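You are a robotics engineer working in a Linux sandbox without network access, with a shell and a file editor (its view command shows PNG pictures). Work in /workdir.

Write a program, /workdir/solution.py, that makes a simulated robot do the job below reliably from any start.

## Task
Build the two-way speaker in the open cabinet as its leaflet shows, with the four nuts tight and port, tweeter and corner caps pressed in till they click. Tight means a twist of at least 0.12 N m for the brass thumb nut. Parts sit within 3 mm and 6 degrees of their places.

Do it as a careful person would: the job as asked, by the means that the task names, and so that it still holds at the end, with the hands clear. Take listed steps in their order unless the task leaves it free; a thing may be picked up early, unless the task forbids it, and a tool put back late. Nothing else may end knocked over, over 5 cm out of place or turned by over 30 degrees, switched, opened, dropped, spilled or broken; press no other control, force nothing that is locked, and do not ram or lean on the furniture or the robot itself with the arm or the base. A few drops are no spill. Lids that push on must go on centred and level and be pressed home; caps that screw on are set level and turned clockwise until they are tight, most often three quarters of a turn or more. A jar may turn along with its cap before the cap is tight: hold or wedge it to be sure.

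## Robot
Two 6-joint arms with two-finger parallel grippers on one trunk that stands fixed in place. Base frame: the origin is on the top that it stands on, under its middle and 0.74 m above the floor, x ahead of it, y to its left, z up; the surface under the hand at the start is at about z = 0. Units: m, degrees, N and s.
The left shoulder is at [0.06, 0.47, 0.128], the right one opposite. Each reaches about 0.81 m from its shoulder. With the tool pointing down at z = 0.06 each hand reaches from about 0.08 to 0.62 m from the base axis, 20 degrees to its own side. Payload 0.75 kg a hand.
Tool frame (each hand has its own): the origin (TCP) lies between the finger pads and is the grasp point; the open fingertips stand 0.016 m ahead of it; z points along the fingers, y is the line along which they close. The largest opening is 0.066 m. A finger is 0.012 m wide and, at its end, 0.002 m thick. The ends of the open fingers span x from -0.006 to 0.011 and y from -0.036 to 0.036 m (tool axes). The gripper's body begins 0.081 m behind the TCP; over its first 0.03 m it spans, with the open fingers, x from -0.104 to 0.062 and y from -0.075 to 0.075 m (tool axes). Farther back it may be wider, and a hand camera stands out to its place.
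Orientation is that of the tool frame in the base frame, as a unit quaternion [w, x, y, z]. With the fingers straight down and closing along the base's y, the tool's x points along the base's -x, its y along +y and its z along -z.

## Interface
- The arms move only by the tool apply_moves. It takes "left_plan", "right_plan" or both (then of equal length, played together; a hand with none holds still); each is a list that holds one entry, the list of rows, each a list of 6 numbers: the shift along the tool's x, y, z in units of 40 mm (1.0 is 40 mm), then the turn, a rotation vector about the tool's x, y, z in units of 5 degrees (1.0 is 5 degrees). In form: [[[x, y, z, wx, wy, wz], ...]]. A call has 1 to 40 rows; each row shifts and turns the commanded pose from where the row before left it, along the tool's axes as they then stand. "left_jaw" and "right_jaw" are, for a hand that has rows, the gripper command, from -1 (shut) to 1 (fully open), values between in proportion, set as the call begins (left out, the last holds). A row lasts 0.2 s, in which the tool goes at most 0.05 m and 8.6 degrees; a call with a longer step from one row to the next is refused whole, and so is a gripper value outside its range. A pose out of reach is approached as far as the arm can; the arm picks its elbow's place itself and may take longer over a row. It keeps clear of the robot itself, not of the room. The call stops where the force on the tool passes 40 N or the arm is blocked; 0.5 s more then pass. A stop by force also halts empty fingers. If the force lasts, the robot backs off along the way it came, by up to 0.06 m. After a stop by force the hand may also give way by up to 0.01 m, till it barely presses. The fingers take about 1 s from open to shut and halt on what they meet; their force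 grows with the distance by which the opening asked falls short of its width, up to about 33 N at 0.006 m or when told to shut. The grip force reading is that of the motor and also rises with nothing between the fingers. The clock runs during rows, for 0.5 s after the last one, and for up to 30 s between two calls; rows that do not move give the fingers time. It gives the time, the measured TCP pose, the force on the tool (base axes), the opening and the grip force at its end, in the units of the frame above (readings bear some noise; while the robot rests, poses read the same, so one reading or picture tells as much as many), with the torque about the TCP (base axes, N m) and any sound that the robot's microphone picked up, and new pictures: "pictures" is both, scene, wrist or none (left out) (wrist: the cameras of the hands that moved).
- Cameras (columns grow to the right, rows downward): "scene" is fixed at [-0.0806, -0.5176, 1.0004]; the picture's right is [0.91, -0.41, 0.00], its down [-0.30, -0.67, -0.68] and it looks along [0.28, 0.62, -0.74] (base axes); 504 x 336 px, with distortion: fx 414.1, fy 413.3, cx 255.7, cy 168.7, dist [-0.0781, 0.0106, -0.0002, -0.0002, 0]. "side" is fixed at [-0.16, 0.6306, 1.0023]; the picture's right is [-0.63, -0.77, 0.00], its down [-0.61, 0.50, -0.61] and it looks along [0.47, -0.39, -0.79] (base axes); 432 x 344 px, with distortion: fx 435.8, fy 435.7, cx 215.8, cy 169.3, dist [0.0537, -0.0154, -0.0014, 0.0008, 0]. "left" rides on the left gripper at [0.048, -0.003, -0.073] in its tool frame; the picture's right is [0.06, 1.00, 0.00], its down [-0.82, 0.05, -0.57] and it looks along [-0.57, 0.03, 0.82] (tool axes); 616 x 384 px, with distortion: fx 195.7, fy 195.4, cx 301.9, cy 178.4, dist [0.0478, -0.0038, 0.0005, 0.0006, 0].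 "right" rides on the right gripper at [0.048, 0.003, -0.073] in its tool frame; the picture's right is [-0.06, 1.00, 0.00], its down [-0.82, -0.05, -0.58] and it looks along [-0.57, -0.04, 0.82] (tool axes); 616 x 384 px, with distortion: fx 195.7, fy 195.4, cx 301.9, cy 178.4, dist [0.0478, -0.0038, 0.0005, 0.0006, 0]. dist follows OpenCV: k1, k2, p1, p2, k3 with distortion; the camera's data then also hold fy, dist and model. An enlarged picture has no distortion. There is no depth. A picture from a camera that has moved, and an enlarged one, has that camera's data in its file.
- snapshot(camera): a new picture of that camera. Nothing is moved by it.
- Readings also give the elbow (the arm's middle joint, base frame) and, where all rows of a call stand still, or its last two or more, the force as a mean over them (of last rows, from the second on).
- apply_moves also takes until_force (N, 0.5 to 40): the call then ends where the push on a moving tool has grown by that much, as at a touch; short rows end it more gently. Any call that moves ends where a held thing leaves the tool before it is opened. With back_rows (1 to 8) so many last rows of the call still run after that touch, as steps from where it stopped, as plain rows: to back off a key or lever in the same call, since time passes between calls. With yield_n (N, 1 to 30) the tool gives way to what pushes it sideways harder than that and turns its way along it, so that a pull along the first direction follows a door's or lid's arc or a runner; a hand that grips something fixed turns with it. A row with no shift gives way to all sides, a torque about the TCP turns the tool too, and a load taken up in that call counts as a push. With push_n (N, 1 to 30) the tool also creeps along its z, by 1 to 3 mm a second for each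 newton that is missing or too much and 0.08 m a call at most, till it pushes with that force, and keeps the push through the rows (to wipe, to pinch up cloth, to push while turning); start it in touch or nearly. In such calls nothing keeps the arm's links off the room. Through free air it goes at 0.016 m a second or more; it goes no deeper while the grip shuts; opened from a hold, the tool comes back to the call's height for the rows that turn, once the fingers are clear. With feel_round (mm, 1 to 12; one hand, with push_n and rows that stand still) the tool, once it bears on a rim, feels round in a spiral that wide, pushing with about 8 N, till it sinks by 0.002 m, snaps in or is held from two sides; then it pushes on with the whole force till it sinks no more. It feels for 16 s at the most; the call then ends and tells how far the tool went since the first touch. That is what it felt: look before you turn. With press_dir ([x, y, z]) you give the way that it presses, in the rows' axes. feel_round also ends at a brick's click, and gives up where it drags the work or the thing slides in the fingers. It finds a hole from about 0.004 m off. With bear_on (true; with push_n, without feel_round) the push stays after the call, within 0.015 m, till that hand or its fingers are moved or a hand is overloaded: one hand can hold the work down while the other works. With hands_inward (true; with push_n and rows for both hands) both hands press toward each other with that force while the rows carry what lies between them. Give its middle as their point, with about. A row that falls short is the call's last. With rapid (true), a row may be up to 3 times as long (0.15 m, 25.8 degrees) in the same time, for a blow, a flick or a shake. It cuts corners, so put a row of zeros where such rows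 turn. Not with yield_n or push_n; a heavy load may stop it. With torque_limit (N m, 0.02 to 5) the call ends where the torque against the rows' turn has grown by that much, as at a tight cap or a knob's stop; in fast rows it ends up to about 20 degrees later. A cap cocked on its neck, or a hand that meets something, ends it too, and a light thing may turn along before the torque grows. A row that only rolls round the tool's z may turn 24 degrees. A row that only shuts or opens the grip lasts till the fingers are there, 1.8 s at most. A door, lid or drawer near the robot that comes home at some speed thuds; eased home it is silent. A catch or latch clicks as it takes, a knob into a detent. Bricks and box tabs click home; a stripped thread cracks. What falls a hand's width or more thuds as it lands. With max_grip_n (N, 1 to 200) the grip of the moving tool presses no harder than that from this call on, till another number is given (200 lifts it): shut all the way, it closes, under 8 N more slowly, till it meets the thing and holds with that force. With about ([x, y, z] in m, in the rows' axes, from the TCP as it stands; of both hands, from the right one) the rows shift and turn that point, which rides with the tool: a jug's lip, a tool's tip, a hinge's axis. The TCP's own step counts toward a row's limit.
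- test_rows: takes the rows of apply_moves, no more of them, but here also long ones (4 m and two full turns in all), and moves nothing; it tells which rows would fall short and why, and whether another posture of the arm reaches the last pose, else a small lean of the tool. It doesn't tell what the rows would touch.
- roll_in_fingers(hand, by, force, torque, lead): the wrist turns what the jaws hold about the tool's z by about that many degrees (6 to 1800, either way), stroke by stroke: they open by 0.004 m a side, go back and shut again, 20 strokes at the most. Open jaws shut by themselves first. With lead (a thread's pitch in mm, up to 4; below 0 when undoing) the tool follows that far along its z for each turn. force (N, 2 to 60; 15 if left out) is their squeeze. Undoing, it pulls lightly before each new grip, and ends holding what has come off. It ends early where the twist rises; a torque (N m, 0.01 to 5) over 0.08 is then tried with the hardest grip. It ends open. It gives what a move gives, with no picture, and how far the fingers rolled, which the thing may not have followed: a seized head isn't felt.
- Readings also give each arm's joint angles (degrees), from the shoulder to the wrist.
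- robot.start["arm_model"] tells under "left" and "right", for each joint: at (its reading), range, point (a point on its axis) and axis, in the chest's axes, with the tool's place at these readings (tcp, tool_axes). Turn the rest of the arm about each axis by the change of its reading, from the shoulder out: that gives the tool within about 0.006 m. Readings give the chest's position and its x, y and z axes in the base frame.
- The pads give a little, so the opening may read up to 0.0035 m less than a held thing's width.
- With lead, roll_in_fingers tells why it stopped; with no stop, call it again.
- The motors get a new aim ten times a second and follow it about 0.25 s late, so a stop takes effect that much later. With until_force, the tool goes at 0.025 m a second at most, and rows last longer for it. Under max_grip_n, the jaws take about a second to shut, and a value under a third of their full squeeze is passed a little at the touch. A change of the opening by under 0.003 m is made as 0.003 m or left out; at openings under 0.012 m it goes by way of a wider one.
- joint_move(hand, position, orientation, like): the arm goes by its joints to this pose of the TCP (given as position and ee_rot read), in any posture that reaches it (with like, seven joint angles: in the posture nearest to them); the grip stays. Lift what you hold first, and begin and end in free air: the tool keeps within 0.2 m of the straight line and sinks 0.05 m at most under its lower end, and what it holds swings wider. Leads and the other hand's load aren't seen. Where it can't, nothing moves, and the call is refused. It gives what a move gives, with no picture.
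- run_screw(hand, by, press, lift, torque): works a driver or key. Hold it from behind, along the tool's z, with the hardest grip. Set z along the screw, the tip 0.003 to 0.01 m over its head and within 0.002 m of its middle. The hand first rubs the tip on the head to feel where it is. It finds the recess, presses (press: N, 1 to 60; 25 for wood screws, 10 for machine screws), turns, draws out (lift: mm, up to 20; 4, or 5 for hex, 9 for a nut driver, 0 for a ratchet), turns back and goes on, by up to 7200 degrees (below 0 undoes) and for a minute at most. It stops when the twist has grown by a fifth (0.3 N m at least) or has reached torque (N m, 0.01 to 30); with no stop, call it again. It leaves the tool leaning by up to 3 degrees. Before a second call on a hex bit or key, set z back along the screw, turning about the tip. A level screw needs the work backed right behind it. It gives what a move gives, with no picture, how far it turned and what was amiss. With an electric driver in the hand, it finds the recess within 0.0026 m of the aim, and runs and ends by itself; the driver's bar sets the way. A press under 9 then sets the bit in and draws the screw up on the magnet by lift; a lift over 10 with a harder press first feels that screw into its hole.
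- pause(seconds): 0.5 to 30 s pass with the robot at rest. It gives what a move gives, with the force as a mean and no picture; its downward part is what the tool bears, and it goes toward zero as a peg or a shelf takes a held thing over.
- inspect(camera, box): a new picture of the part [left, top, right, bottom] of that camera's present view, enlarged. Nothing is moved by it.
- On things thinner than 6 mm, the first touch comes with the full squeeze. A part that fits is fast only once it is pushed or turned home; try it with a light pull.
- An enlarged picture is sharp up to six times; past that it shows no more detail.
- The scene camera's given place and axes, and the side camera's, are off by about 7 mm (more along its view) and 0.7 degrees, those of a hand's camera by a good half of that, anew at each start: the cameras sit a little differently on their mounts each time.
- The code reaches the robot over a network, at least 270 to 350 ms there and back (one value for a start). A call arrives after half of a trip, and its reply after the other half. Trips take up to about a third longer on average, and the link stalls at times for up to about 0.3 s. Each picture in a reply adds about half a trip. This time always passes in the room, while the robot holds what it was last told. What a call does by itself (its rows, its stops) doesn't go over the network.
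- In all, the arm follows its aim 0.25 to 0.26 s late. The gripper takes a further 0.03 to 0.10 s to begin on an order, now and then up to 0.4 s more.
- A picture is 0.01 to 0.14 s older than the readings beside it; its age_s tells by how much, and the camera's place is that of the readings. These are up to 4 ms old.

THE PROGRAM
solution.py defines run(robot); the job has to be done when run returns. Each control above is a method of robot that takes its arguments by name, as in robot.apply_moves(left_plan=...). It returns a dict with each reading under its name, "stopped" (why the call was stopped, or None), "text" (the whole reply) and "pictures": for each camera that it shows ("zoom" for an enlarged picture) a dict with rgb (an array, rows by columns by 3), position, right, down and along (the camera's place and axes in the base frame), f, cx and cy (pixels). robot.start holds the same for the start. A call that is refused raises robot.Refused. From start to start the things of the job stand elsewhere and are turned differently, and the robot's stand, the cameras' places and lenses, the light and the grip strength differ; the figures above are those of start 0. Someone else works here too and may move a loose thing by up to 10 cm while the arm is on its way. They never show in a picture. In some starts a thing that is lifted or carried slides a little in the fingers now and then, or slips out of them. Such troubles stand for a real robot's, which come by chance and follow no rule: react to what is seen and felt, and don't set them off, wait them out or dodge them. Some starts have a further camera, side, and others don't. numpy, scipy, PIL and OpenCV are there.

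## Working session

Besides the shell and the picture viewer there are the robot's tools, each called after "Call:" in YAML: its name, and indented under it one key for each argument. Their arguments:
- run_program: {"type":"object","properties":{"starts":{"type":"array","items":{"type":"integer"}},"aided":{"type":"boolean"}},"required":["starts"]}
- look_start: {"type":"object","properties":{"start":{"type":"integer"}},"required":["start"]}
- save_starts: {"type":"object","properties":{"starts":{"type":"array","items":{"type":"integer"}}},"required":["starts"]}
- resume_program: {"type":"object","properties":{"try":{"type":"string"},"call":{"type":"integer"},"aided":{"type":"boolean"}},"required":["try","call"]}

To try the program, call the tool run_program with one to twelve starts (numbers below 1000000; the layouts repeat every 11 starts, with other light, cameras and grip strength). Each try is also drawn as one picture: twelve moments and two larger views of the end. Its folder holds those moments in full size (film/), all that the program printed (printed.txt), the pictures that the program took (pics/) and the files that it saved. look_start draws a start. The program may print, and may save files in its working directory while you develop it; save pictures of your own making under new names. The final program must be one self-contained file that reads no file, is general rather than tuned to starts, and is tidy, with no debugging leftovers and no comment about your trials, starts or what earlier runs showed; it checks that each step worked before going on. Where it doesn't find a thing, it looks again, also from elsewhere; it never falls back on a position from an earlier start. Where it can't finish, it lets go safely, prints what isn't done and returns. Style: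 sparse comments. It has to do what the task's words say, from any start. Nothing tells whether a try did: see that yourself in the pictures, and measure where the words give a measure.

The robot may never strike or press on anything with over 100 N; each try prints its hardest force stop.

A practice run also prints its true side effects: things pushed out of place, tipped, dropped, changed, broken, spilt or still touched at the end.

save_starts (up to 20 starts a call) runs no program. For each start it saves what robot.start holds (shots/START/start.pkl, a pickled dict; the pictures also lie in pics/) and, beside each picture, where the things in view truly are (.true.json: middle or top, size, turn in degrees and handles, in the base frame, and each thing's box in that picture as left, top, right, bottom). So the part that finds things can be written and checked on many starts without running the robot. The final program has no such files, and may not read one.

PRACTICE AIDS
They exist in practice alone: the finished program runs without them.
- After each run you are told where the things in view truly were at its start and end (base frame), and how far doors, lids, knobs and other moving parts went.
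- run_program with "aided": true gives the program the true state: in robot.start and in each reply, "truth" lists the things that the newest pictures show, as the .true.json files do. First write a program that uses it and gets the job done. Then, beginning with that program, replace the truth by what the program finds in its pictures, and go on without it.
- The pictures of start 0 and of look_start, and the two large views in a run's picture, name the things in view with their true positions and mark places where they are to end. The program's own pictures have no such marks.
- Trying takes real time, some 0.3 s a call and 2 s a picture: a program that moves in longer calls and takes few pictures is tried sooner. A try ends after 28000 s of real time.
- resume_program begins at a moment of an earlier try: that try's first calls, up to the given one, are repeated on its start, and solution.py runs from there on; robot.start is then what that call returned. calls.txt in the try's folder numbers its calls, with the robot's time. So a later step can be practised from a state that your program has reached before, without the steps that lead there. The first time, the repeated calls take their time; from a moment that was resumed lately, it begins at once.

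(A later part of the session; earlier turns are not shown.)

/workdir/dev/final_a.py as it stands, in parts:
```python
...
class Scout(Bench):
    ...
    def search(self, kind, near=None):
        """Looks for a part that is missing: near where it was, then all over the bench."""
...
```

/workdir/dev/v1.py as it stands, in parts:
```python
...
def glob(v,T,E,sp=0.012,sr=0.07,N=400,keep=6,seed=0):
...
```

```bash
cd /workdir && cat > dev/ends.py <<'EOF'
import sys, glob, cv2, numpy as np
run=sys.argv[1]
tiles=[]
for d in sorted(glob.glob(f'runs/{run}_start*')):
    im=cv2.imread(d+'/film.png')
    t=im[600:1000,0:640].copy()
    cv2.putText(t,d.split('_')[-1],(5,390),0,.8,(0,0,255),2)
    tiles.append(t)
while len(tiles)%6: tiles.append(np.zeros_like(tiles[0]))
for k in range(0,len(tiles),6):
    m=np.vstack([np.hstack(tiles[k+i:k+i+2]) for i in (0,2,4)])
    cv2.imwrite(f'/tmp/e{k//6}.png',m)
EOF
python3 dev/ends.py 053; for s in 128 129; do ls runs/053_start$s/pics | sort -n | grep png | tail -6; done; python3 -c "
import cv2; print(cv2.imread('runs/053_start128/film/11_2437s.png').shape)"
```

```text
1350_zoom.png
1351_left.png
1352_zoom.png
1364_zoom.png
1384_left.png
1385_zoom.png
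1207_zoom.png
1208_left.png
1209_zoom.png
1221_zoom.png
1235_left.png
1236_zoom.png
(400, 640, 3)
```

```bash
cd /workdir && cat > dev/ends.py <<'EOF'
import sys, glob, re, cv2, numpy as np
run=sys.argv[1]
tiles=[]; wr=[]
for d in sorted(glob.glob(f'runs/{run}_start*')):
    im=cv2.imread(sorted(glob.glob(d+'/film/*.png'))[-1])
    hsv=cv2.cvtColor(im,cv2.COLOR_BGR2HSV)
    t=cv2.resize(im[70:270,130:390],None,fx=1.9,fy=1.9,interpolation=cv2.INTER_CUBIC)
    cv2.putText(t,d.split('_')[-1],(5,370),0,.8,(0,0,255),2)
    tiles.append(t)
    f=sorted(glob.glob(d+'/pics/*_left.png'),key=lambda s:int(re.search(r'(\d+)_left',s).group(1)))[-1]
    w=cv2.imread(f); cv2.putText(w,d.split('_')[-1],(5,370),0,.8,(0,0,255),2); wr.append(w)
for name,ts in (('e0',tiles),('e1',wr)):
    while len(ts)%3: ts.append(np.zeros_like(ts[0]))
    cv2.imwrite(f'/tmp/{name}.png',np.vstack([np.hstack(ts[i:i+3]) for i in range(0,len(ts),3)]))
EOF
python3 dev/ends.py 053
```

```text
(no output)
```

View /tmp/e0.png

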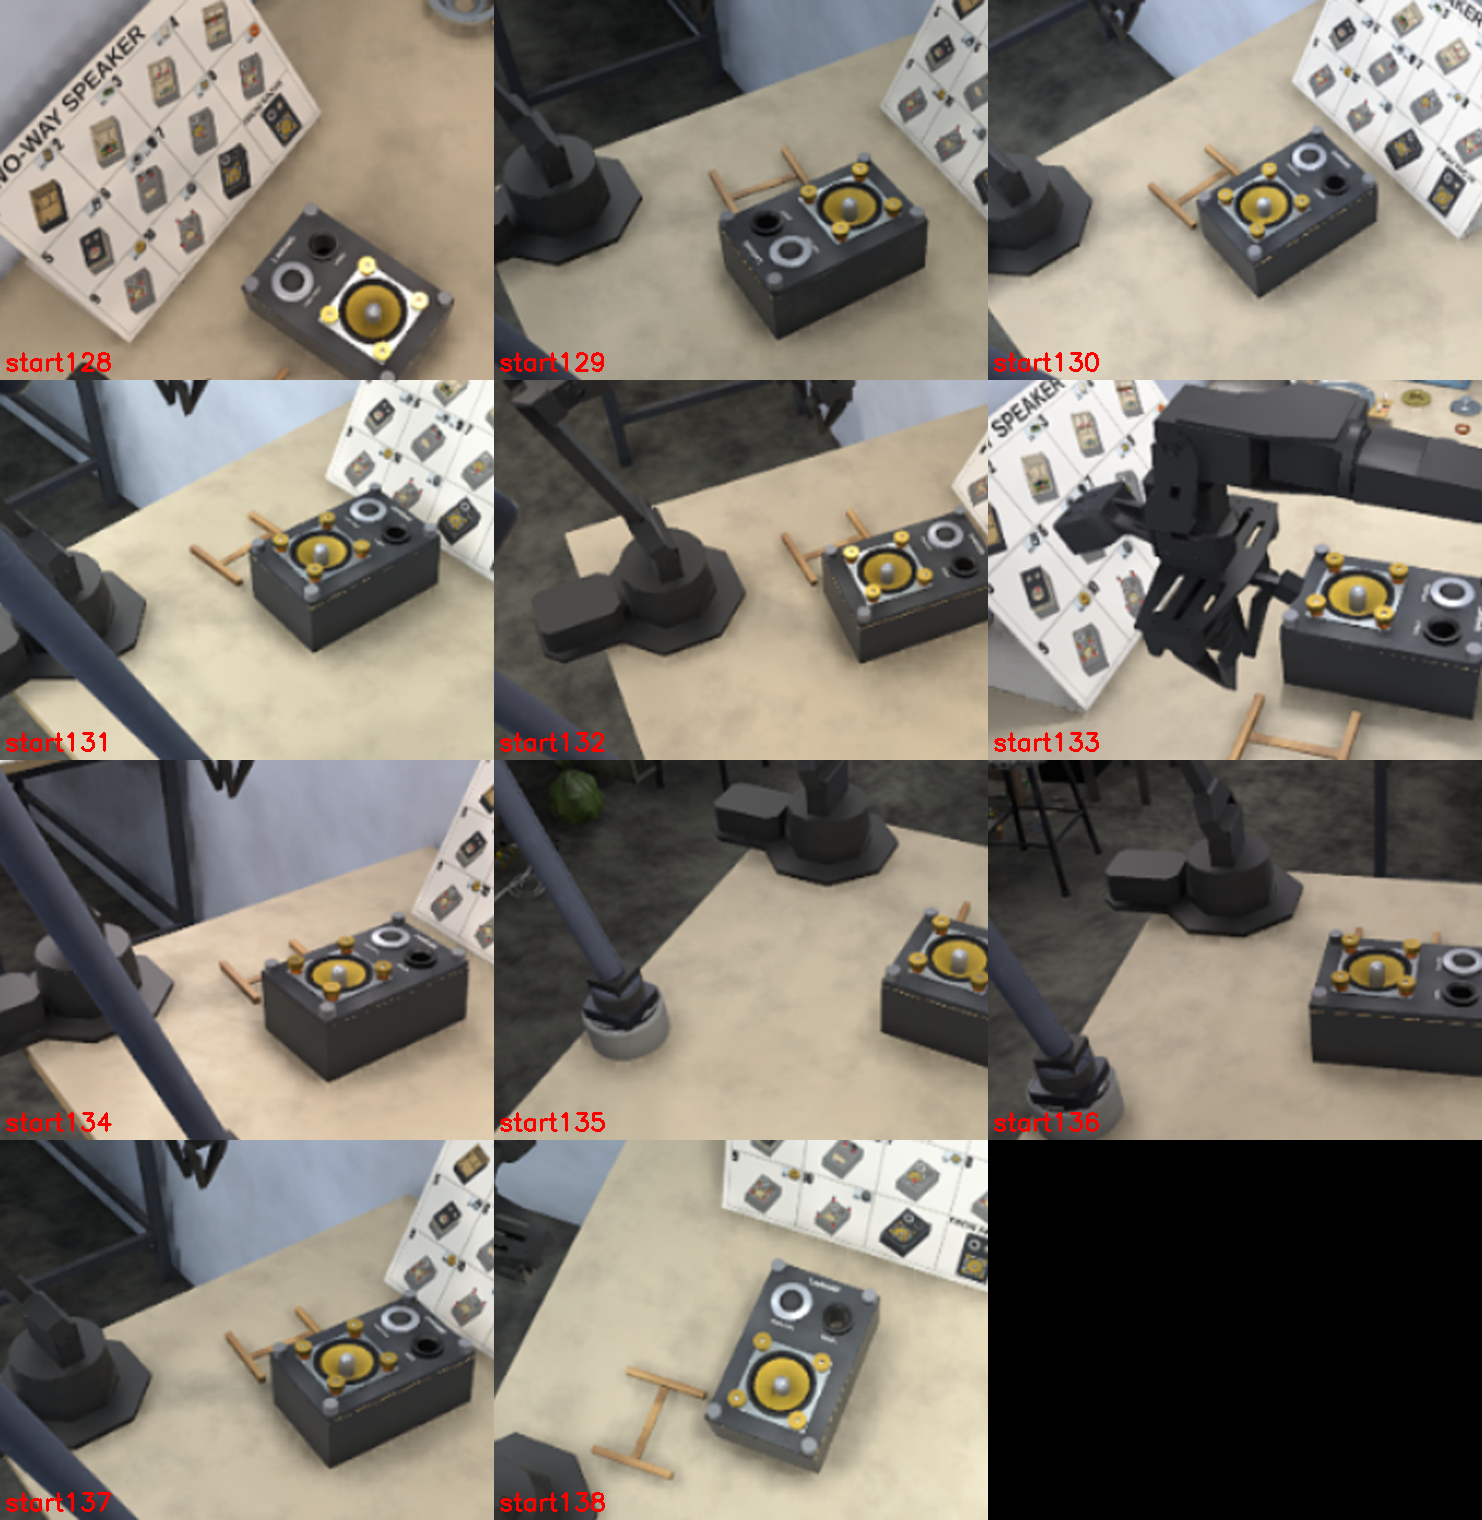

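```bash
cd /workdir && python3 - <<'EOF'
import glob, cv2, numpy as np
ts=[]
for s in (132,133,135,136):
    im=cv2.imread(sorted(glob.glob(f'runs/053_start{s}/film/*.png'))[-1])
    t=cv2.resize(im[110:270,260:480],None,fx=2.8,fy=2.8,interpolation=cv2.INTER_CUBIC)
    cv2.putText(t,str(s),(5,440),0,.8,(0,0,255),2); ts.append(t)
cv2.imwrite('/tmp/e0.png',np.vstack([np.hstack(ts[:2]),np.hstack(ts[2:])]))
EOF
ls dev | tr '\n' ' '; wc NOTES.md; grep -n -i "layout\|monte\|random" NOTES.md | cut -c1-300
```

```text
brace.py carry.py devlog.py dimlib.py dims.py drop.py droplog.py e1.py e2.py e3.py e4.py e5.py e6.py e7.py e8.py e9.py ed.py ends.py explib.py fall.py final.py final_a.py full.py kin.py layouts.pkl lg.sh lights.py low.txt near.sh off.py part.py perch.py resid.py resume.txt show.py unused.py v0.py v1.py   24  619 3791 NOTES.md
```

View /tmp/e0.png

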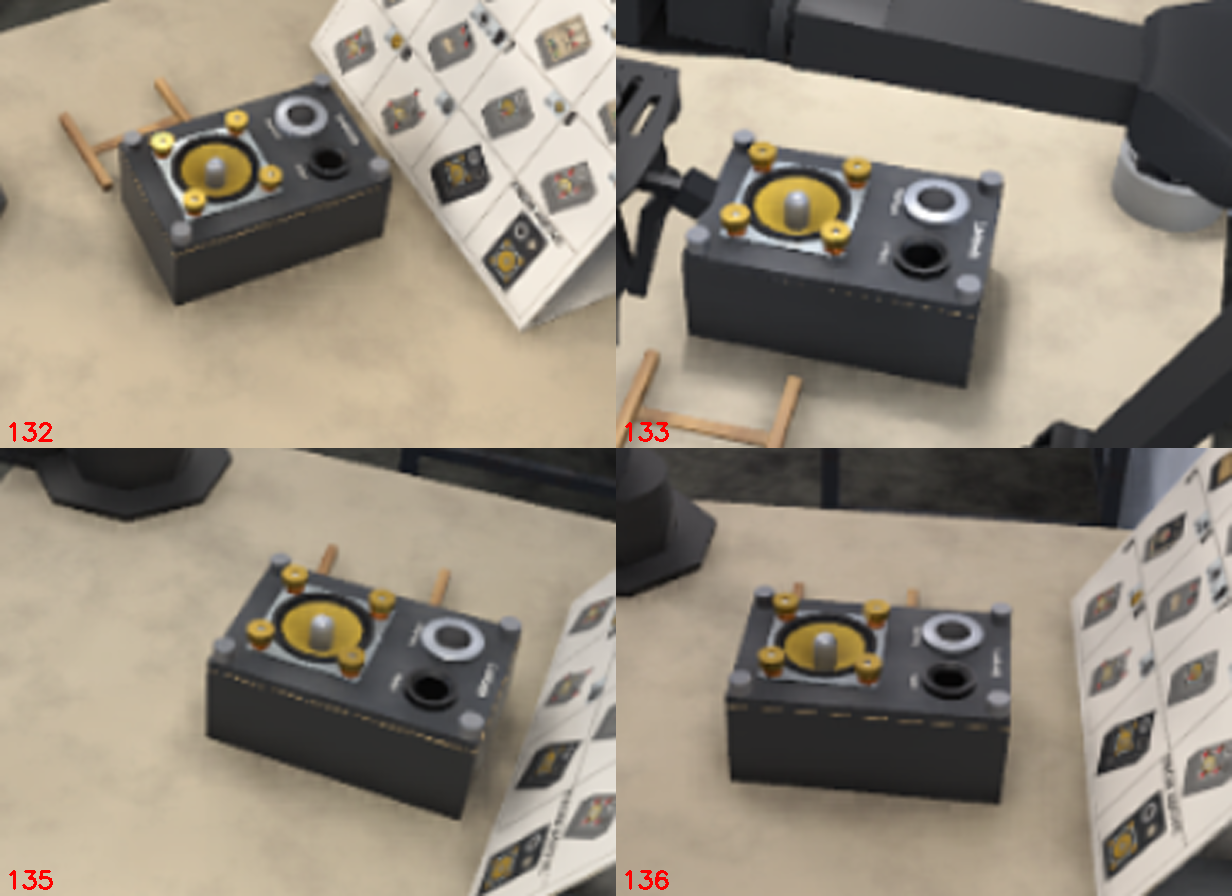

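```bash
cd /workdir && python3 - <<'EOF'
import glob, re, cv2, numpy as np
d='runs/053_start132'
fs=sorted(glob.glob(d+'/pics/*.png'),key=lambda s:int(re.search(r'(\d+)_\w+\.png',s).group(1)))
L=[f for f in fs if 'left' in f][-16:]
ts=[]
for f in L[1::2]:
    t=cv2.imread(f); cv2.putText(t,f.split('/')[-1],(5,370),0,.7,(0,0,255),2); ts.append(cv2.resize(t,None,fx=.8,fy=.8))
im=cv2.imread(sorted(glob.glob(d+'/film/*.png'))[-1])
ts.append(cv2.resize(im[140:202,285:385],ts[0].shape[1::-1],interpolation=cv2.INTER_CUBIC))
cv2.imwrite('/tmp/e0.png',np.vstack([np.hstack(ts[i:i+3]) for i in (0,3,6)]))
EOF
```

```text
ctx5: speaker z from arm model (not picture); snap parts pressed from top (ledge); table left edge ~y580; set_down via free_place
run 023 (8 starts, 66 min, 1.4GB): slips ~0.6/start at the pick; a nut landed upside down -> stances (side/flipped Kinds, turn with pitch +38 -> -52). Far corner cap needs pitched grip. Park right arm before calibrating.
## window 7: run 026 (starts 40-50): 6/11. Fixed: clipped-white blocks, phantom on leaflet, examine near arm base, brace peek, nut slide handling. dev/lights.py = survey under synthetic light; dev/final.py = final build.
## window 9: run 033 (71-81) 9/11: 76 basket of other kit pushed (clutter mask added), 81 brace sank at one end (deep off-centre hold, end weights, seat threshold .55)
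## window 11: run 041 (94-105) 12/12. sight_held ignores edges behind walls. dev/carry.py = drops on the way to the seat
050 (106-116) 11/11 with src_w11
```

View /tmp/e0.png

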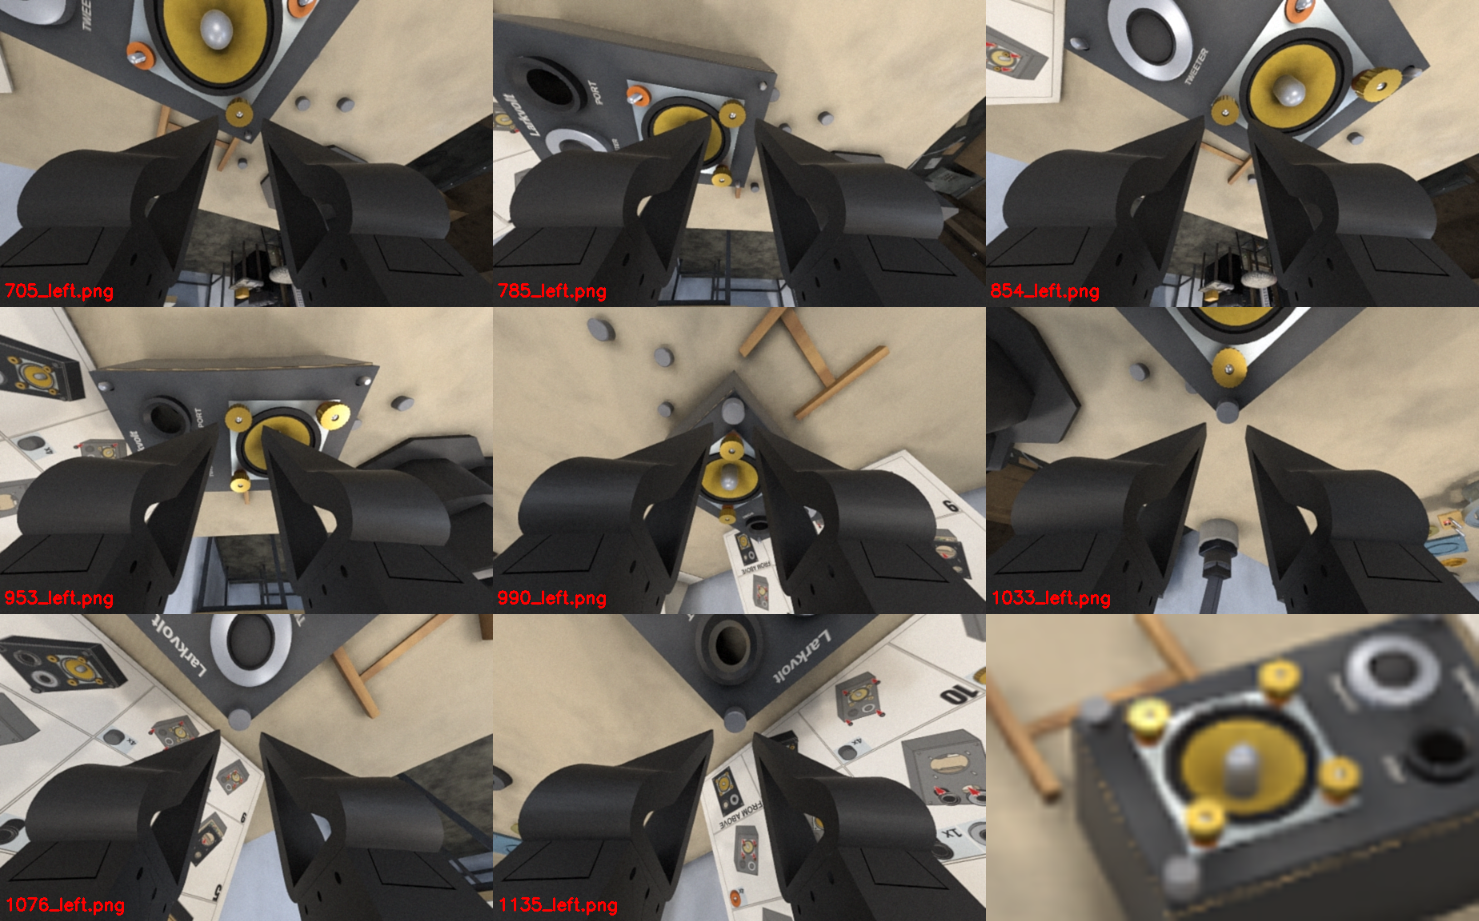

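```bash
cd /workdir && cat src/p4_bench.py src/p6_hands.py
```

```text
# ---------------------------------------------------------------- moving and looking about the bench

GAZE = 12 * DEG
FIXTURES = [Thing(Kind("mast", 45., 900), flat(0, 0))] + [
    Thing(Kind("arm base", radius, height), flat(60, y))
    for y in (-470, 470) for radius, height in ((118., 70), (90., 180))]
OTHER_KIT = Thing(Kind("other kit", (300, 300), 55), flat(400, -470))


def hand_points(opening, bulk=0.):
    """Points on the gripper, in the tool's frame: fingers, rail, cameras and wrist. bulk widens the body."""
    points = []
    for up in (0, 6, 13, 21, 30, 42, 55, 68, 82):
        front, back = min(8.3 + .2 * up, 20), max(-1.8 - .45 * up, -31)
        points += [(x, side * (opening / 2 + y), TIP - up) for side in (-1, 1) for y in (0, min(1.6 + .46 * up, 28))
                   for x in (back, (back + front) / 2, front)]
    points += [(x, y, z) for x in (-22 - .6 * bulk, 22 + .6 * bulk) for y in (-80, -54, -27, 0, 27, 54, 80)
               for z in (-78, -102)]
    points += [(x, y * (22 + bulk), z) for x, z in ((-42, -83), (-62, -100), (-83, -91), (-104, -82), (-116, -107))
               for y in (-1, -.5, 0, .5, 1)]
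    points += [(x, y, z) for x, z in ((42, -72), (53, -62), (66, -74)) for y in (-13, 13)]
    points += [(x, y, z) for x, y in outline(42 + .5 * bulk, count=8) for z in (-130, -170, -215)]
    return np.array(points, float)


class Leaflet:
    """The tent card behind the cabinet. T is the middle of its front edge."""
    LEAN = 29 * DEG

    def __init__(self):
        self.T, self.half = flat(530, 240), 280.

    def distance(self, points):
        x, y, z = np.moveaxis(app(inv(self.T), points), -1, 0)
        beyond = np.stack([z * np.sin(self.LEAN) - x * np.cos(self.LEAN), abs(y) - self.half, z - 285])
        return norm(np.moveaxis(np.maximum(beyond, 0), 0, -1)) + np.minimum(beyond.max(0), 0)

    def covers(self, point):
        x, y, _ = app(inv(self.T), point)
        return x > -5 and abs(y) < self.half

    def find(self, views):
        """Its pale face tells where it stands along the bench, and its edges how far back."""
        slope = turn(1, self.LEAN) @ UP
        lines = np.array([(x, 0, 0) + up * slope for x in (535, 555) for up in (6, 14)])
        face = lattice((0, -120), (1, 620), 4) + lines[:, None]
        pale = np.sum([painted(view, face, view.arm.table, [PAPER]) for view in views], 0).max(0)
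        middle = face[0, np.convolve(np.sign(pale), np.ones(105), "same").argmax(), 1]
        edges = np.vstack([segment((0, -205, 1), (0, 205, 1), slope, -YELLOWER, 60)] +
                          [segment((0, y, 1), (0, y, 1) + 150 * slope, (0, -np.sign(y), 0), -YELLOWER, 25)
                           for y in (-210, 210)])
        found = max((fit(views, lambda eye: edges, flat(x, middle + y), [20, 8, .5, .002, .04, .03], 10)
                     for x in (530, 545, 560) for y in (-12, 0, 12)), key=lambda found: found.count)
        log('leaflet', middle, found.share, found.count, found.T[:3, 3], yaw_of(found.T) / DEG)
        self.T, self.half = (found.T, 211.) if found.share > .35 else (flat(530, middle), 225.)


class Bench:
    """Both arms, and what is known of the things around them."""

    def __init__(self, robot):
        self.robot = robot
        self.left, self.right = Arm(robot, "left"), Arm(robot, "right")
        self.cabinet = Thing(CABINET, np.eye(4))
        self.things, self.leaflet = [self.cabinet], Leaflet()
        self.fitted, self.rests, self.traces, self.scene_error = [], [], [], None
        self.upset, self.seat_ways = set(), []

    def room(self, points, things):
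        """Distance from each point to the nearest of these things and of the fixtures."""
        return np.min([thing.distance(points) for thing in [self.leaflet] + FIXTURES + things], 0)

    def clearance(self, arm, poses, opening=None):
        points = hand_points(arm.opening if opening is None else opening)
        if arm.held:
            points = np.r_[points, arm.held.corners(arm.grip)]
        swept = np.array([app(T, points) for T in poses])
        return min(self.room(swept, self.things + [OTHER_KIT]).min(), swept[..., 2].min())

    def raised(self, arm, T, height):
        above = shifted(T, UP * max(height - T[2, 3], 0))
        inward = -turn(2, arm.bearing(T[:3, 3]))[:, 0]
        for pull in range(0, 150, 6):
            if arm.reaches(shifted(above, pull * inward)):
                return shifted(above, pull * inward)
        return T

    def travel(self, arm, goal, **options):
        """Goes up as far as needed, across, and down to the goal."""
        start, best = arm.tool, None
        for height in (0, 70, 100, 130, 160, 190, 230, 280):
            a, b = self.raised(arm, start, height), self.raised(arm, goal, height)
            qa, qb = arm.joints(a), arm.joints(b)
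            way = [arm.place(qa + (qb - qa) * t) for t in np.linspace(0, 1, 16)]
            length = sum(norm(A[:3, 3] - B[:3, 3]) for A, B in zip(way, way[1:]))
            swing = sum(norm(gap(A, B)[3:]) for A, B in zip(way, way[1:]))
            spare = self.clearance(arm, way, max(arm.opening, options.get("opening", 0)))
            spare -= min(22, 3 + length / 4 + 30 * swing)
            if best is None or spare > best[0] + 1:
                best = spare, a, b, qa, qb, length, swing
            if spare > 0:
                break
        _, a, b, qa, qb, length, swing = best
        rows = int(max(length / (24 if arm.held else 32), swing / (5.8 * DEG))) + 2
        path = [arm.joints(T) for T in between(start, a, 20)] if norm(gap(start, a)) > 1 else []
        path += [qa + (qb - qa) * (t - np.sin(2 * np.pi * t) / 16) for t in np.arange(1, rows + 1) / rows]
        path += [arm.joints(T) for T in between(b, goal, 18)] if norm(gap(b, goal)) > 1 else []
        if arm.drive(path, **{"rest": 2, **options}):
            raise Setback(f"the {arm.side} arm was stopped on its way")

    def vantage(self, arm, target, distance, heading, lean=(0, 0)):
        """A pose from which the hand's camera looks at a point, as nearly from the wanted side as it can."""
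        outward = turn(2, arm.bearing(target))[:, 0]
        for extra in np.r_[0:62:4, -8:-40:-8] * DEG:
            for more in (0, 40, 80):
                ray = unit(np.r_[lean, -1] + np.tan(extra) * outward)
                R = rot(unit(np.cross(-UP, ray)) * np.arccos(-ray[2])) @ downward(heading, GAZE)
                T = pose(target - (distance + more) * ray - R @ arm.mount[:3, 3], R)
                if arm.reaches(T, 4 * DEG) and self.clearance(arm, [T], FULL_OPENING) > 25:
                    return T
        return None

    def look(self, arm, points=None, margin=1.15):
        """A picture by the hand's camera (without an arm, by the fixed one), enlarged round any given points."""
        camera, box = arm.side if arm else "scene", None
        if points is not None:
            wide = View(self.robot.start["pictures"][camera])
            pixels = np.clip(wide.project(app(inv(arm.tool @ arm.mount if arm else wide.eye), points)), 0, wide.size)
            extent = wide.size * max(((pixels.max(0) - pixels.min(0)) * margin / wide.size).max(), 1 / 5.9)
            if extent[0] < .7 * wide.size[0]:
                corner = np.clip((pixels.max(0) + pixels.min(0) - extent) / 2, 0, wide.size - extent)
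                box = [int(v) for v in np.r_[corner, corner + extent]]
        reply = self.robot.inspect(camera=camera, box=box) if box else self.robot.snapshot(camera=camera)
        return View(next(iter(reply["pictures"].values())), arm)

    def park(self, arm):
        rest = pose((300, 480 * arm.sign, 250), downward(0))
        if norm(arm.tool[:3, 3] - rest[:3, 3]) > 30:
            self.travel(arm, rest)

    def use(self, arm):
        """Gets the other arm out of the way."""
        self.park(self.right if arm is self.left else self.left)

    # The readings are off by some degrees per joint. Pictures of the cabinet and of the fingers tell by how much.

    def calibration_poses(self, arm):
        target = app(self.cabinet.T, (0, 0, 70))
        bearing = arm.bearing(target)
        side, out = turn(2, bearing)[:2, 1], turn(2, bearing)[:2, 0]
        if arm is self.left:
            plan = [(0, 280, 0, 0), (-65, 210, .25, 0), (-140, 200, 0, -.2), (-80, 270, -.3, .2), (0, 180, 0, -.15),
                    (70, 230, -.25, .15), (140, 200, .1, 0), (60, 200, .3, .35)]
        else:
            plan = [(0, 340, 0, .3), (-70, 300, .3, .5), (-125, 300, -.3, .8), (0, 420, -.4, 1.2), (70, 290, -.3, .5),
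                    (125, 320, .3, .8), (20, 250, .1, 1.1)]
        poses = [self.vantage(arm, target, distance, bearing + roll * DEG, a * side + b * out)
                 for roll, distance, a, b in plan]
        return [T for T in poses if T is not None]

    def calibrate(self):
        for attempt in range(3):
            sightings = []
            for arm in (self.left, self.right):
                self.sight_cabinet(arm, sightings)
                self.park(arm)
            for _ in range(3):
                counts = [sum(view.arm is arm and not own for view, own, _ in sightings)
                          for arm in (self.left, self.right)]
                if counts[0] < 6 or counts[1] < 4:
                    break
                misfits = self.adjust(sightings)
                if misfits.max() < 5:
                    return
                del sightings[misfits.argmax()]
            self.find_cabinet()
        raise Trouble("the arms could not be calibrated on the cabinet")

    def sight_cabinet(self, arm, sightings):
        good = 0
        self.use(arm)
        for number, T in enumerate(self.calibration_poses(arm)):
            self.travel(arm, T, opening=(66, 30, 66, 48)[number % 4], pictures="wrist")
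            wide = View(arm.reply["pictures"][arm.side], arm)
            fingers = locate([wide], finger_edges(arm.opening), np.eye(4), [2, 2, 4, .01, .01, .02], 2,
                             [inv(arm.mount)])
            if fingers.share > .6:
                sightings.append((wide, True, Fit(inv(arm.mount) @ fingers.T, information=fingers.information)))
            doubt = (1, .4, .25, .15)[min(good, 3)]
            found = self.free_fit(wide, self.cabinet.T, doubt)
            if found.share < .6 and doubt < 1:
                found = self.free_fit(wide, self.cabinet.T, 1)
            if found.share < .6:
                continue
            close = self.look(arm, self.cabinet.corners(wide.eye @ found.T), 1.05)
            found = fit([close], cabinet_edges, found.T, [9, 9, 9, .1, .1, .1], 2, [np.eye(4)])
            log('cal', arm.side, number, 'fingers', round(fingers.share, 2), 'cab', round(found.share, 2), found.count)
            if found.share > .6:
                sightings.append((close, False, found))
                good += 1
                if good < 4:
                    self.adjust(sightings)

    def free_fit(self, view, guess, doubt):
        """The cabinet in the camera's frame, with little trust in where the camera is."""
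        spread = np.array([22, 22, 10, .07, .07, .08]) * doubt
        fits = [locate([view], cabinet_edges, guess @ flat(0, 0, 0, half), spread, 5, [inv(view.eye)])
                for half in ((0, np.pi) if doubt == 1 else (0,))]
        fits = [fit([view], cabinet_edges, inv(view.eye) @ f.T, [30, 30, 30, .2, .2, .2], 3, [np.eye(4)]) for f in fits]
        return max(fits, key=lambda found: found.count)

    def adjust(self, sightings):
        """Solves for both arms' errors and the cabinet's pose. Returns each sighting's misfit."""
        arms = [self.left, self.right]
        floor = np.diag(np.array([.25, .25, .25, .07 * DEG, .07 * DEG, .07 * DEG]) ** 2)
        terms = []
        for view, own, found in sightings:
            scatter = np.linalg.inv(found.information + np.diag([1e-3] * 3 + [10] * 3)) + floor
            terms.append((arms.index(view.arm), view.q, own, found.T, np.linalg.cholesky(np.linalg.inv(scatter)).T))
        view, _, found = next(sighting for sighting in sightings if not sighting[1])
        standing = levelled(view.eye @ found.T)
        per_arm = np.r_[np.array([.8, .4, .4, 3, 3, 3]) * DEG, 5, 5, 1, .2 * DEG, .2 * DEG, 0, 4, 4, 6, [.5 * DEG] * 3]
        spread = np.r_[per_arm, per_arm, 300, 300, 0, 0, 0, 1]

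        def apply(x):
            x = x * spread
            for arm, own in zip(arms, x[:36].reshape(2, 3, 6)):
                arm.offset, arm.mount = own[0], nudged(arm.stated_mount, own[2])
                arm.base = nudged(pose(arm.shoulder), own[1]) @ pose(-arm.shoulder)
            self.cabinet.T = nudged(standing, x[36:])

        def misfit(x):
            apply(x)
            out = [x]
            for k, q, own, seen, weight in terms:
                arm = arms[k]
                expected = inv(arm.mount) if own else inv(arm.place(q) @ arm.mount) @ self.cabinet.T
                out.append(weight @ gap(seen, expected))
            return np.concatenate(out)

        answer = least_squares(misfit, np.zeros(len(spread)), method="lm", ftol=1e-4)
        apply(answer.x)
        misfits = norm(answer.fun[len(spread):].reshape(-1, 6))
        log('adj', misfits.max(), self.cabinet.T[:3, 3], yaw_of(self.cabinet.T) / DEG)
        return misfits


# ---------------------------------------------------------------- taking and putting down

PAD = 3.
HOVER = 32.
PITCHES = (0, -12, 12, -24, 24, -33, 33, -40, 40, -46, 46, -52)
SKEWS = (0, -12, 12, -24, 24)
SWINGS = (0, -10, 10, -22, 22, -36, 36)
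BOXES = BLOCK.stances + BRACE.stances + BOARD.stances[1:]


def pad_point(kind):
    """The point between the fingertips that goes to the part's hold. A nut has to be on the wrist's axis."""
    return np.array([0 if kind is NUT else PAD, 0, TIP])


def open_width(kind):
    return min(kind.width + (14 if kind.part is BLOCK else 10), FULL_OPENING)


def depth(kind):
    """How far the fingertips go down beside the part."""
    return kind.height - kind.hold[2, 3] if kind is not BAFFLE else 7


def hover(kind):
    return max(HOVER, depth(kind) + 12)


def backed(T, by):
    return shifted(T, -by * T[:3, 2])


def pillars(shape, height, places):
    return [Thing(Kind("pillar", shape, height), flat(*at)) for at in places]


WALLS = (pillars((4.5, 110), 80, [(-65.5, 0), (65.5, 0)]) + pillars((70, 4.5), 80, [(0, -105.5), (0, 105.5)]) +
         pillars((5, 14), 80, [(-57, 12), (57, 12)]) + pillars((9, 9), 80, PINS))


class Grasp:
    """A way to take a part: the turn about its upright, a skew of the fingers, and their lean forward and sideways."""

    def __init__(self, arm, spin, skew=0., pitch=0., cant=0.):
        self.arm, self.spin, self.skew, self.pitch, self.cant = arm, spin, skew, pitch, cant
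        self.cost, self.room = 0., 0.

    def tool(self, kind, T):
        spin, sideways = flat(0, 0, 0, self.spin), abs(np.sin(self.cant))
        hold = kind.hold @ spin if kind.period > np.pi else spin @ kind.hold
        hold = T @ hold @ pose(-UP * sideways * kind.width / 2)
        R = hold[:3, :3] @ downward(self.skew, self.pitch) @ turn(0, self.cant)
        dip = max(np.sin(self.pitch) * (pad_point(kind)[0] - edge) for edge in (-1.8, 8.2))
        dip += sideways * open_width(kind) / 2
        floor = T[2, 3] + .5 if perched(T) else 0
        return pose(hold[:3, 3] + max(floor + 1.2 + dip - hold[2, 3], 0) * UP - R @ pad_point(kind), R)

    def grip(self, kind, T):
        """How the part will sit in the hand once the fingers have shut and turned its flat faces square to them."""
        tool, pad = self.arm.tool, pad_point(kind)
        if kind in BOXES and (self.skew or self.cant):
            tool = pose(app(tool, pad), Grasp(self.arm, self.spin, 0, self.pitch).tool(kind, T)[:3, :3]) @ pose(-pad)
        grip = inv(tool) @ T @ flat(0, 0, 0, self.spin * (kind.period <= np.pi))
        return shifted(grip, [0, -app(grip, kind.hold[:3, 3])[1], 0])


class Hands(Scout):
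    def strain(self, arm, poses):
        """How awkward these poses are for the arm; infinite if it can't take one of them."""
        if not all(arm.reaches(T, 2 * DEG) for T in poses):
            return np.inf
        q = arm.joints(poses[0])
        return abs(q[5]) + abs(q[3]) + 4 * max(50 * DEG - q[2], 0) + 4 * max(25 * DEG - q[4], 0)

    def neighbours(self, thing):
        """What the hand has to keep off when it takes this part."""
        others = [other for other in self.things if other is not thing]
        if not self.aboard(thing.T):
            return others
        posts = pillars(3., 97, PINS) + (pillars(3., 108, STUDS) if self.has(BAFFLE) else WALLS)
        posts += pillars(10., 103, [WOOFER_HOLE] * self.has(WOOFER))
        around = [Thing(other.kind, self.cabinet.T @ other.T)
                  for other in posts + self.fitted if other.kind is not BAFFLE]
        return others[1:] + [other for other in around if other.distance(app(thing.T, 2 * UP)) > 0]

    def hand_room(self, T, opening, things):
        points = hand_points(opening, np.clip((np.pi - tilt_of(T)) / DEG * 2 - 48, 0, 26))
        swept = np.array([app(backed(T, by), points) for by in (0, 12, HOVER)])
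        near = [thing for thing in things if thing.distance(T[:3, 3]) < 230]
        body = swept[0, points[:, 2] < -30]
        return min(self.room(swept, near).min(), self.room(body, self.rests).min(), body[:, 2].min())

    def clutter(self, view):
        """Where an overview shows neither bare bench nor a part of the kit, with a margin."""
        mask = (abs(shades(view.blurred(1.6)) - view.arm.table)[..., 1:] > (.08, .13)).any(-1).astype(np.uint8)
        for thing in self.things + self.traces:
            pixels = view.project(app(inv(view.eye), thing.corners(margin=5)))
            cv2.fillConvexPoly(mask, cv2.convexHull(np.clip(pixels, -9999, 9999).astype(np.int32)), 0)
        return cv2.dilate(cv2.erode(mask, np.ones((3, 3))), np.ones((17, 17)))

    def best_grasp(self, thing, grasps):
        kind, others, view = thing.kind, self.neighbours(thing), thing.view
        clutter = None if view is None or kind is BAFFLE else self.clutter(view)
        for grasp in grasps:
            T = grasp.tool(kind, thing.T)
            grasp.cost = self.strain(grasp.arm, [T, shifted(T, 7 * UP), backed(T, hover(kind))])
            if grasp.cost == np.inf:
                continue
            widths = [open_width(kind)] + [kind.width] * self.aboard(thing.T)
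            grasp.room = min(self.hand_room(T, width, others) for width in widths)
            grasp.cost += 1.2 * max(7 - grasp.room, 0) + (abs(grasp.pitch) / 8 + abs(grasp.cant) / 5) / DEG
            grasp.cost += abs(grasp.skew) / (6 if kind in BOXES else 60) / DEG
            grasp.cost += 5 * sum(norm(rotvec(R.T @ T[:3, :3])) < .5 for R in thing.failed)
            if clutter is not None:
                fingers = app(T, hand_points(open_width(kind)))
                X = app(inv(view.eye), fingers[fingers[:, 2] < OTHER_KIT.height])
                x, y = view.project(X[view.shows(X)]).astype(int).T
                grasp.cost += .35 * clutter[y, x].sum()
        return min((grasp for grasp in grasps if grasp.cost < np.inf), key=lambda grasp: grasp.cost, default=None)

    def useful_grasp(self, thing, room):
        """A grasp with which the left hand can take the part to its seat or, if it has fallen over, tip it up."""
        kind, ways = thing.kind, self.seat_ways
        if kind.righted:
            tip = tilt_of(kind.body @ inv(kind.righted.body))
            ways = [(spin, tip / 2 - 7 * DEG) for spin in kind.turns()]
            ways += [(np.pi, -tip / 2 - 7 * DEG)] * (kind.period > np.pi)
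        grasp = self.best_grasp(thing, [Grasp(self.left, spin, 0, pitch) for spin, pitch in ways])
        return grasp if grasp and grasp.room > room and len(thing.failed) < 2 else None

    def any_grasp(self, thing):
        kind = thing.kind
        boxy = kind in BOXES
        skews = SKEWS if boxy else range(-90, 90, 15) if kind in (BOARD, WOOFER) else (0,)
        for cants in ((0,), SKEWS):
            grasp = self.best_grasp(thing, [Grasp(arm, spin, skew * DEG, pitch * DEG, cant * DEG)
                                            for arm in (self.left, self.right) for spin in kind.spins()
                                            for skew in skews for pitch in PITCHES for cant in cants])
            if not boxy or grasp and grasp.room > 1:
                break
        if grasp is None or grasp.room < (-1 if self.aboard(thing.T) and not self.has(BAFFLE) else -6):
            raise Trouble(f"the {kind.name} is out of reach")
        return grasp

    def take(self, thing, grasp):
        """Picks a part up. Says whether the hand holds it."""
        arm, kind = grasp.arm, thing.kind
        self.use(arm)
        self.travel(arm, backed(grasp.tool(kind, thing.T), hover(kind)), opening=open_width(kind))
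        before = thing.T
        if not self.sight(arm, thing):
            self.things.remove(thing)
            self.search(kind.part, thing.T[:3, 3])
            return False
        if norm(thing.T[:2, 3] - before[:2, 3]) > 5:
            return False
        T = grasp.tool(kind, thing.T)
        arm.line(backed(T, depth(kind) + 6), 8, rest=1)
        miss = arm.settle(T, pad_point(kind), 1., min(depth(kind) + 1, 6), 3)
        high = (app(arm.tool, pad_point(kind)) - app(T, pad_point(kind)))[2]
        log('take', kind.name, arm.side, 'spin', grasp.spin / DEG, 'pitch', grasp.pitch / DEG, 'skew', grasp.skew / DEG, 'cant', grasp.cant / DEG, 'room', grasp.room, 'miss', miss, 'high', high)
        if miss > 3.5 or not -4 < high < 2.5:
            thing.failed.append(T[:3, :3])
            arm.line(backed(T, hover(kind)))
            return False
        arm.grip = grasp.grip(kind, thing.T)
        thing.T = thing.T @ flat(0, 0, 0, grasp.spin * (kind.period <= np.pi))
        arm.jaws(0)
        log('shut', arm.opening, arm.reply[arm.side + '_finger_force'])
        if self.grips(arm, kind, grasp.cant):
            arm.held = thing
            self.things.remove(thing)
            arm.line(shifted(arm.tool, 7 * UP), 4)
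            self.edge_away(arm)
            arm.line(self.raised(arm, arm.tool, arm.tool[2, 3] + 22), 10, rest=1)
            if self.grips(arm, kind, grasp.cant) and (self.sight_held(arm, 2 + 6 * abs(grasp.cant)) or grasp.cant):
                return True
            arm.line(shifted(T, UP), 6)
            self.things.append(thing)
            arm.held = None
        thing.failed.append(T[:3, :3])
        thing.examined = False
        arm.jaws(open_width(kind))
        arm.line(backed(T, hover(kind)))
        return False

    def edge_away(self, arm):
        """Moves a part that has just left the ground away from a fixture on which it would catch going up."""
        if self.room(arm.held.corners(arm.tool @ arm.grip), []).min() < 3:
            goals = [shifted(arm.tool, length * turn(2, angle * DEG)[:, 0] + 2 * UP)
                     for length in (0, 8, 16, 24) for angle in range(0, 360, 30)]
            arm.line(max(goals, key=lambda T: arm.reaches(T) * 99 + min(self.clearance(arm, [T]), 5)), 5)

    def grips(self, arm, kind, cant=0.):
        return -(12 if kind.part is BLOCK else 5) < arm.opening - kind.width < 2.5 + 14 * abs(cant)

    def sight_held(self, arm, doubt=1.):
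        """Measures how the part sits in the fingers. It may have slid, or swung about the line between them."""
        thing, frames = arm.held, [inv(arm.mount)]
        model = self.appearance(plain(thing.kind.edges), arm.tool @ arm.grip)
        view = self.look(arm, thing.corners(arm.tool @ arm.grip, 2 * doubt), 1)
        spread = np.array([.8, .8, .5, .025, .025, .012 if thing.kind.period else .001]) * doubt
        found = fit([view], model, arm.grip, spread, 1.5 * doubt, frames)
        if found.share < .7:
            pivot = np.array([PAD, 0, TIP - depth(thing.kind) / 3])
            grips = [pose(pivot, turn(1, angle * DEG)) @ pose(-pivot) @ arm.grip for angle in SWINGS]
            view = self.look(arm, np.vstack([thing.corners(arm.tool @ grip, 4) for grip in grips[:5]]), 1)
            spread = np.maximum(spread, [3, 3, 3, .05, .05, 0])
            other = max((locate([view], model, grip, spread, 2, frames) for grip in grips), key=merit)
            found = other if other.share > found.share + .1 and other.count > max(found.count, 15) else found
        keep('held', view, grip=found.T, guess=arm.grip, kind=thing.kind.name, stance=thing.kind.part.stances.index(thing.kind))
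        log('held', thing.kind.name, found.share, found.count, gap(arm.grip, found.T)[:3], gap(arm.grip, found.T)[3:] / DEG)
        if found.share > .5:
            arm.grip = found.T
        return found.share > .5

    def check_held(self, arm):
        if not (self.grips(arm, arm.held.kind) and self.sight_held(arm)):
            raise Setback(f"the {arm.held.kind.name} is not where it was in the fingers")

    def let_go(self, arm, opening):
        arm.jaws(opening)
        arm.held = None

    def free_place(self, arm):
        """A place for the held part from which the left hand can take it as it needs to."""
        thing, kind = arm.held, arm.held.kind
        grid = lattice((110, -90), (500, 530 - np.max(kind.shape)), 20).reshape(-1, 3)
        foot = np.array([(x, y, 4) for scale in (1, .5) for x, y in outline(np.multiply(kind.shape, scale), count=24)])
        away = norm(grid - thing.T[:3, 3])
        far = np.maximum(norm(grid[:, :2] - self.left.shoulder[:2]) - 460, 0) / 25 + away / 300
        far += np.maximum(norm(grid[:, :2] - arm.shoulder[:2]) - 560, 0) / 25 + 6 * (away < 60) * bool(thing.failed)
        unfit = thing.failed or self.aboard(thing.T) or kind.part in self.upset and kind.part.stances[1:]
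        places = [] if unfit else [(0, thing.T)]
        for yaw in np.arange(0, 360, 30) * DEG:
            room = self.room(grid[:, None] + app(flat(0, 0, 0, yaw), foot), self.things + self.rests).min(1)
            cost = far + np.maximum(35 - np.minimum(room, self.cabinet.distance(grid + 4 * UP) - 70), 0) / 3
            places += [(cost[k], flat(*grid[k, :2], 0, yaw)) for k in np.flatnonzero(room > 6)]
        best, weighed = (np.inf, None), 0
        for cost, T in sorted(places, key=lambda place: place[0])[:3000]:
            tool = T @ inv(arm.grip)
            if cost < best[0]:
                cost += self.strain(arm, [tool, shifted(tool, 25 * UP)])
            if cost < best[0]:
                cost += 2 * max(8 - self.hand_room(tool, open_width(kind), self.things), 0)
            if cost < best[0]:
                extra = self.regrasp_cost(kind, T)
                weighed += extra < 100
                best = min(best, (cost + extra, T), key=lambda place: place[0])
            if kind.righted and weighed > 50:
                break
        if best[1] is None:
            raise Trouble("there is no free place on the bench")
        return best[1]

    def regrasp_cost(self, kind, T):
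        """How hard it is to take a part up from there. One that lies on its side may roll a little first."""
        grasp = self.useful_grasp(Thing(kind, T), 4)
        if not grasp or not kind.righted:
            return 0 if grasp else 100
        rolled = [self.useful_grasp(Thing(kind, T @ flat(0, 9 * side, 0, .1 * side)), 2.5) for side in (-1, 1)]
        return grasp.cost + max(14 - grasp.room, 0) / 2 + 8 * rolled.count(None)

    def set_down(self, arm):
        thing, T = arm.held, self.free_place(arm)
        self.travel(arm, shifted(T, 22 * UP) @ inv(arm.grip))
        self.sight_held(arm)
        if arm.opening < 3:
            raise Setback(f"the {thing.kind.name} is gone from the fingers")
        arm.line(shifted(T, 4 * UP) @ inv(arm.grip), 6)
        arm.line(shifted(T, -.7 * UP) @ inv(arm.grip), 1.5)
        rest = arm.tool @ arm.grip
        log('set down', thing.kind.name, rest[:3, 3])
        self.let_go(arm, max(open_width(thing.kind), arm.opening + 11))
        self.things.append(Thing(thing.kind, pose((*rest[:2, 3], T[2, 3]), T[:3, :3])))
        arm.line(backed(arm.tool, hover(thing.kind)), 10)

    def recover(self):
        """Empties the hands after a setback, and looks for what has fallen."""
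        for arm in (self.left, self.right):
            thing = arm.held
            arm.jaws(0 if thing else arm.opening)
            if thing and arm.opening > 3:
                self.set_down(arm)
            elif thing:
                arm.held = None
                self.search(thing.kind.part, arm.tool[:3, 3])

    def fetch(self, kind):
        """Gets a part of this kind into the left hand, held in one of the ways that reach its seat."""
        for attempt in range(18):
            if not self.loose(kind):
                self.search(kind)
            thing = min(self.loose(kind),
                        key=lambda thing: (not self.aboard(thing.T), norm(thing.T[:3, 3] - self.left.shoulder)))
            if kind in self.upset and kind.stances[1:] and not (thing.examined or self.examine(thing)):
                self.search(kind, thing.T[:3, 3])
                continue
            useful = self.useful_grasp(thing, 2.5)
            grasp = useful or self.any_grasp(thing)
            arm, stance = grasp.arm, thing.kind
            if not self.take(thing, grasp):
                continue
            square = arm is self.left and not (grasp.skew or grasp.cant)
            if not stance.righted and square and (grasp.spin, grasp.pitch) in self.seat_ways:
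                return
            if useful:
                arm.grip = arm.grip @ stance.body @ inv(stance.righted.body)
                arm.held = Thing(stance.righted, thing.T)
            self.set_down(arm)
        raise Trouble(f"the {kind.name} could not be picked up")
```

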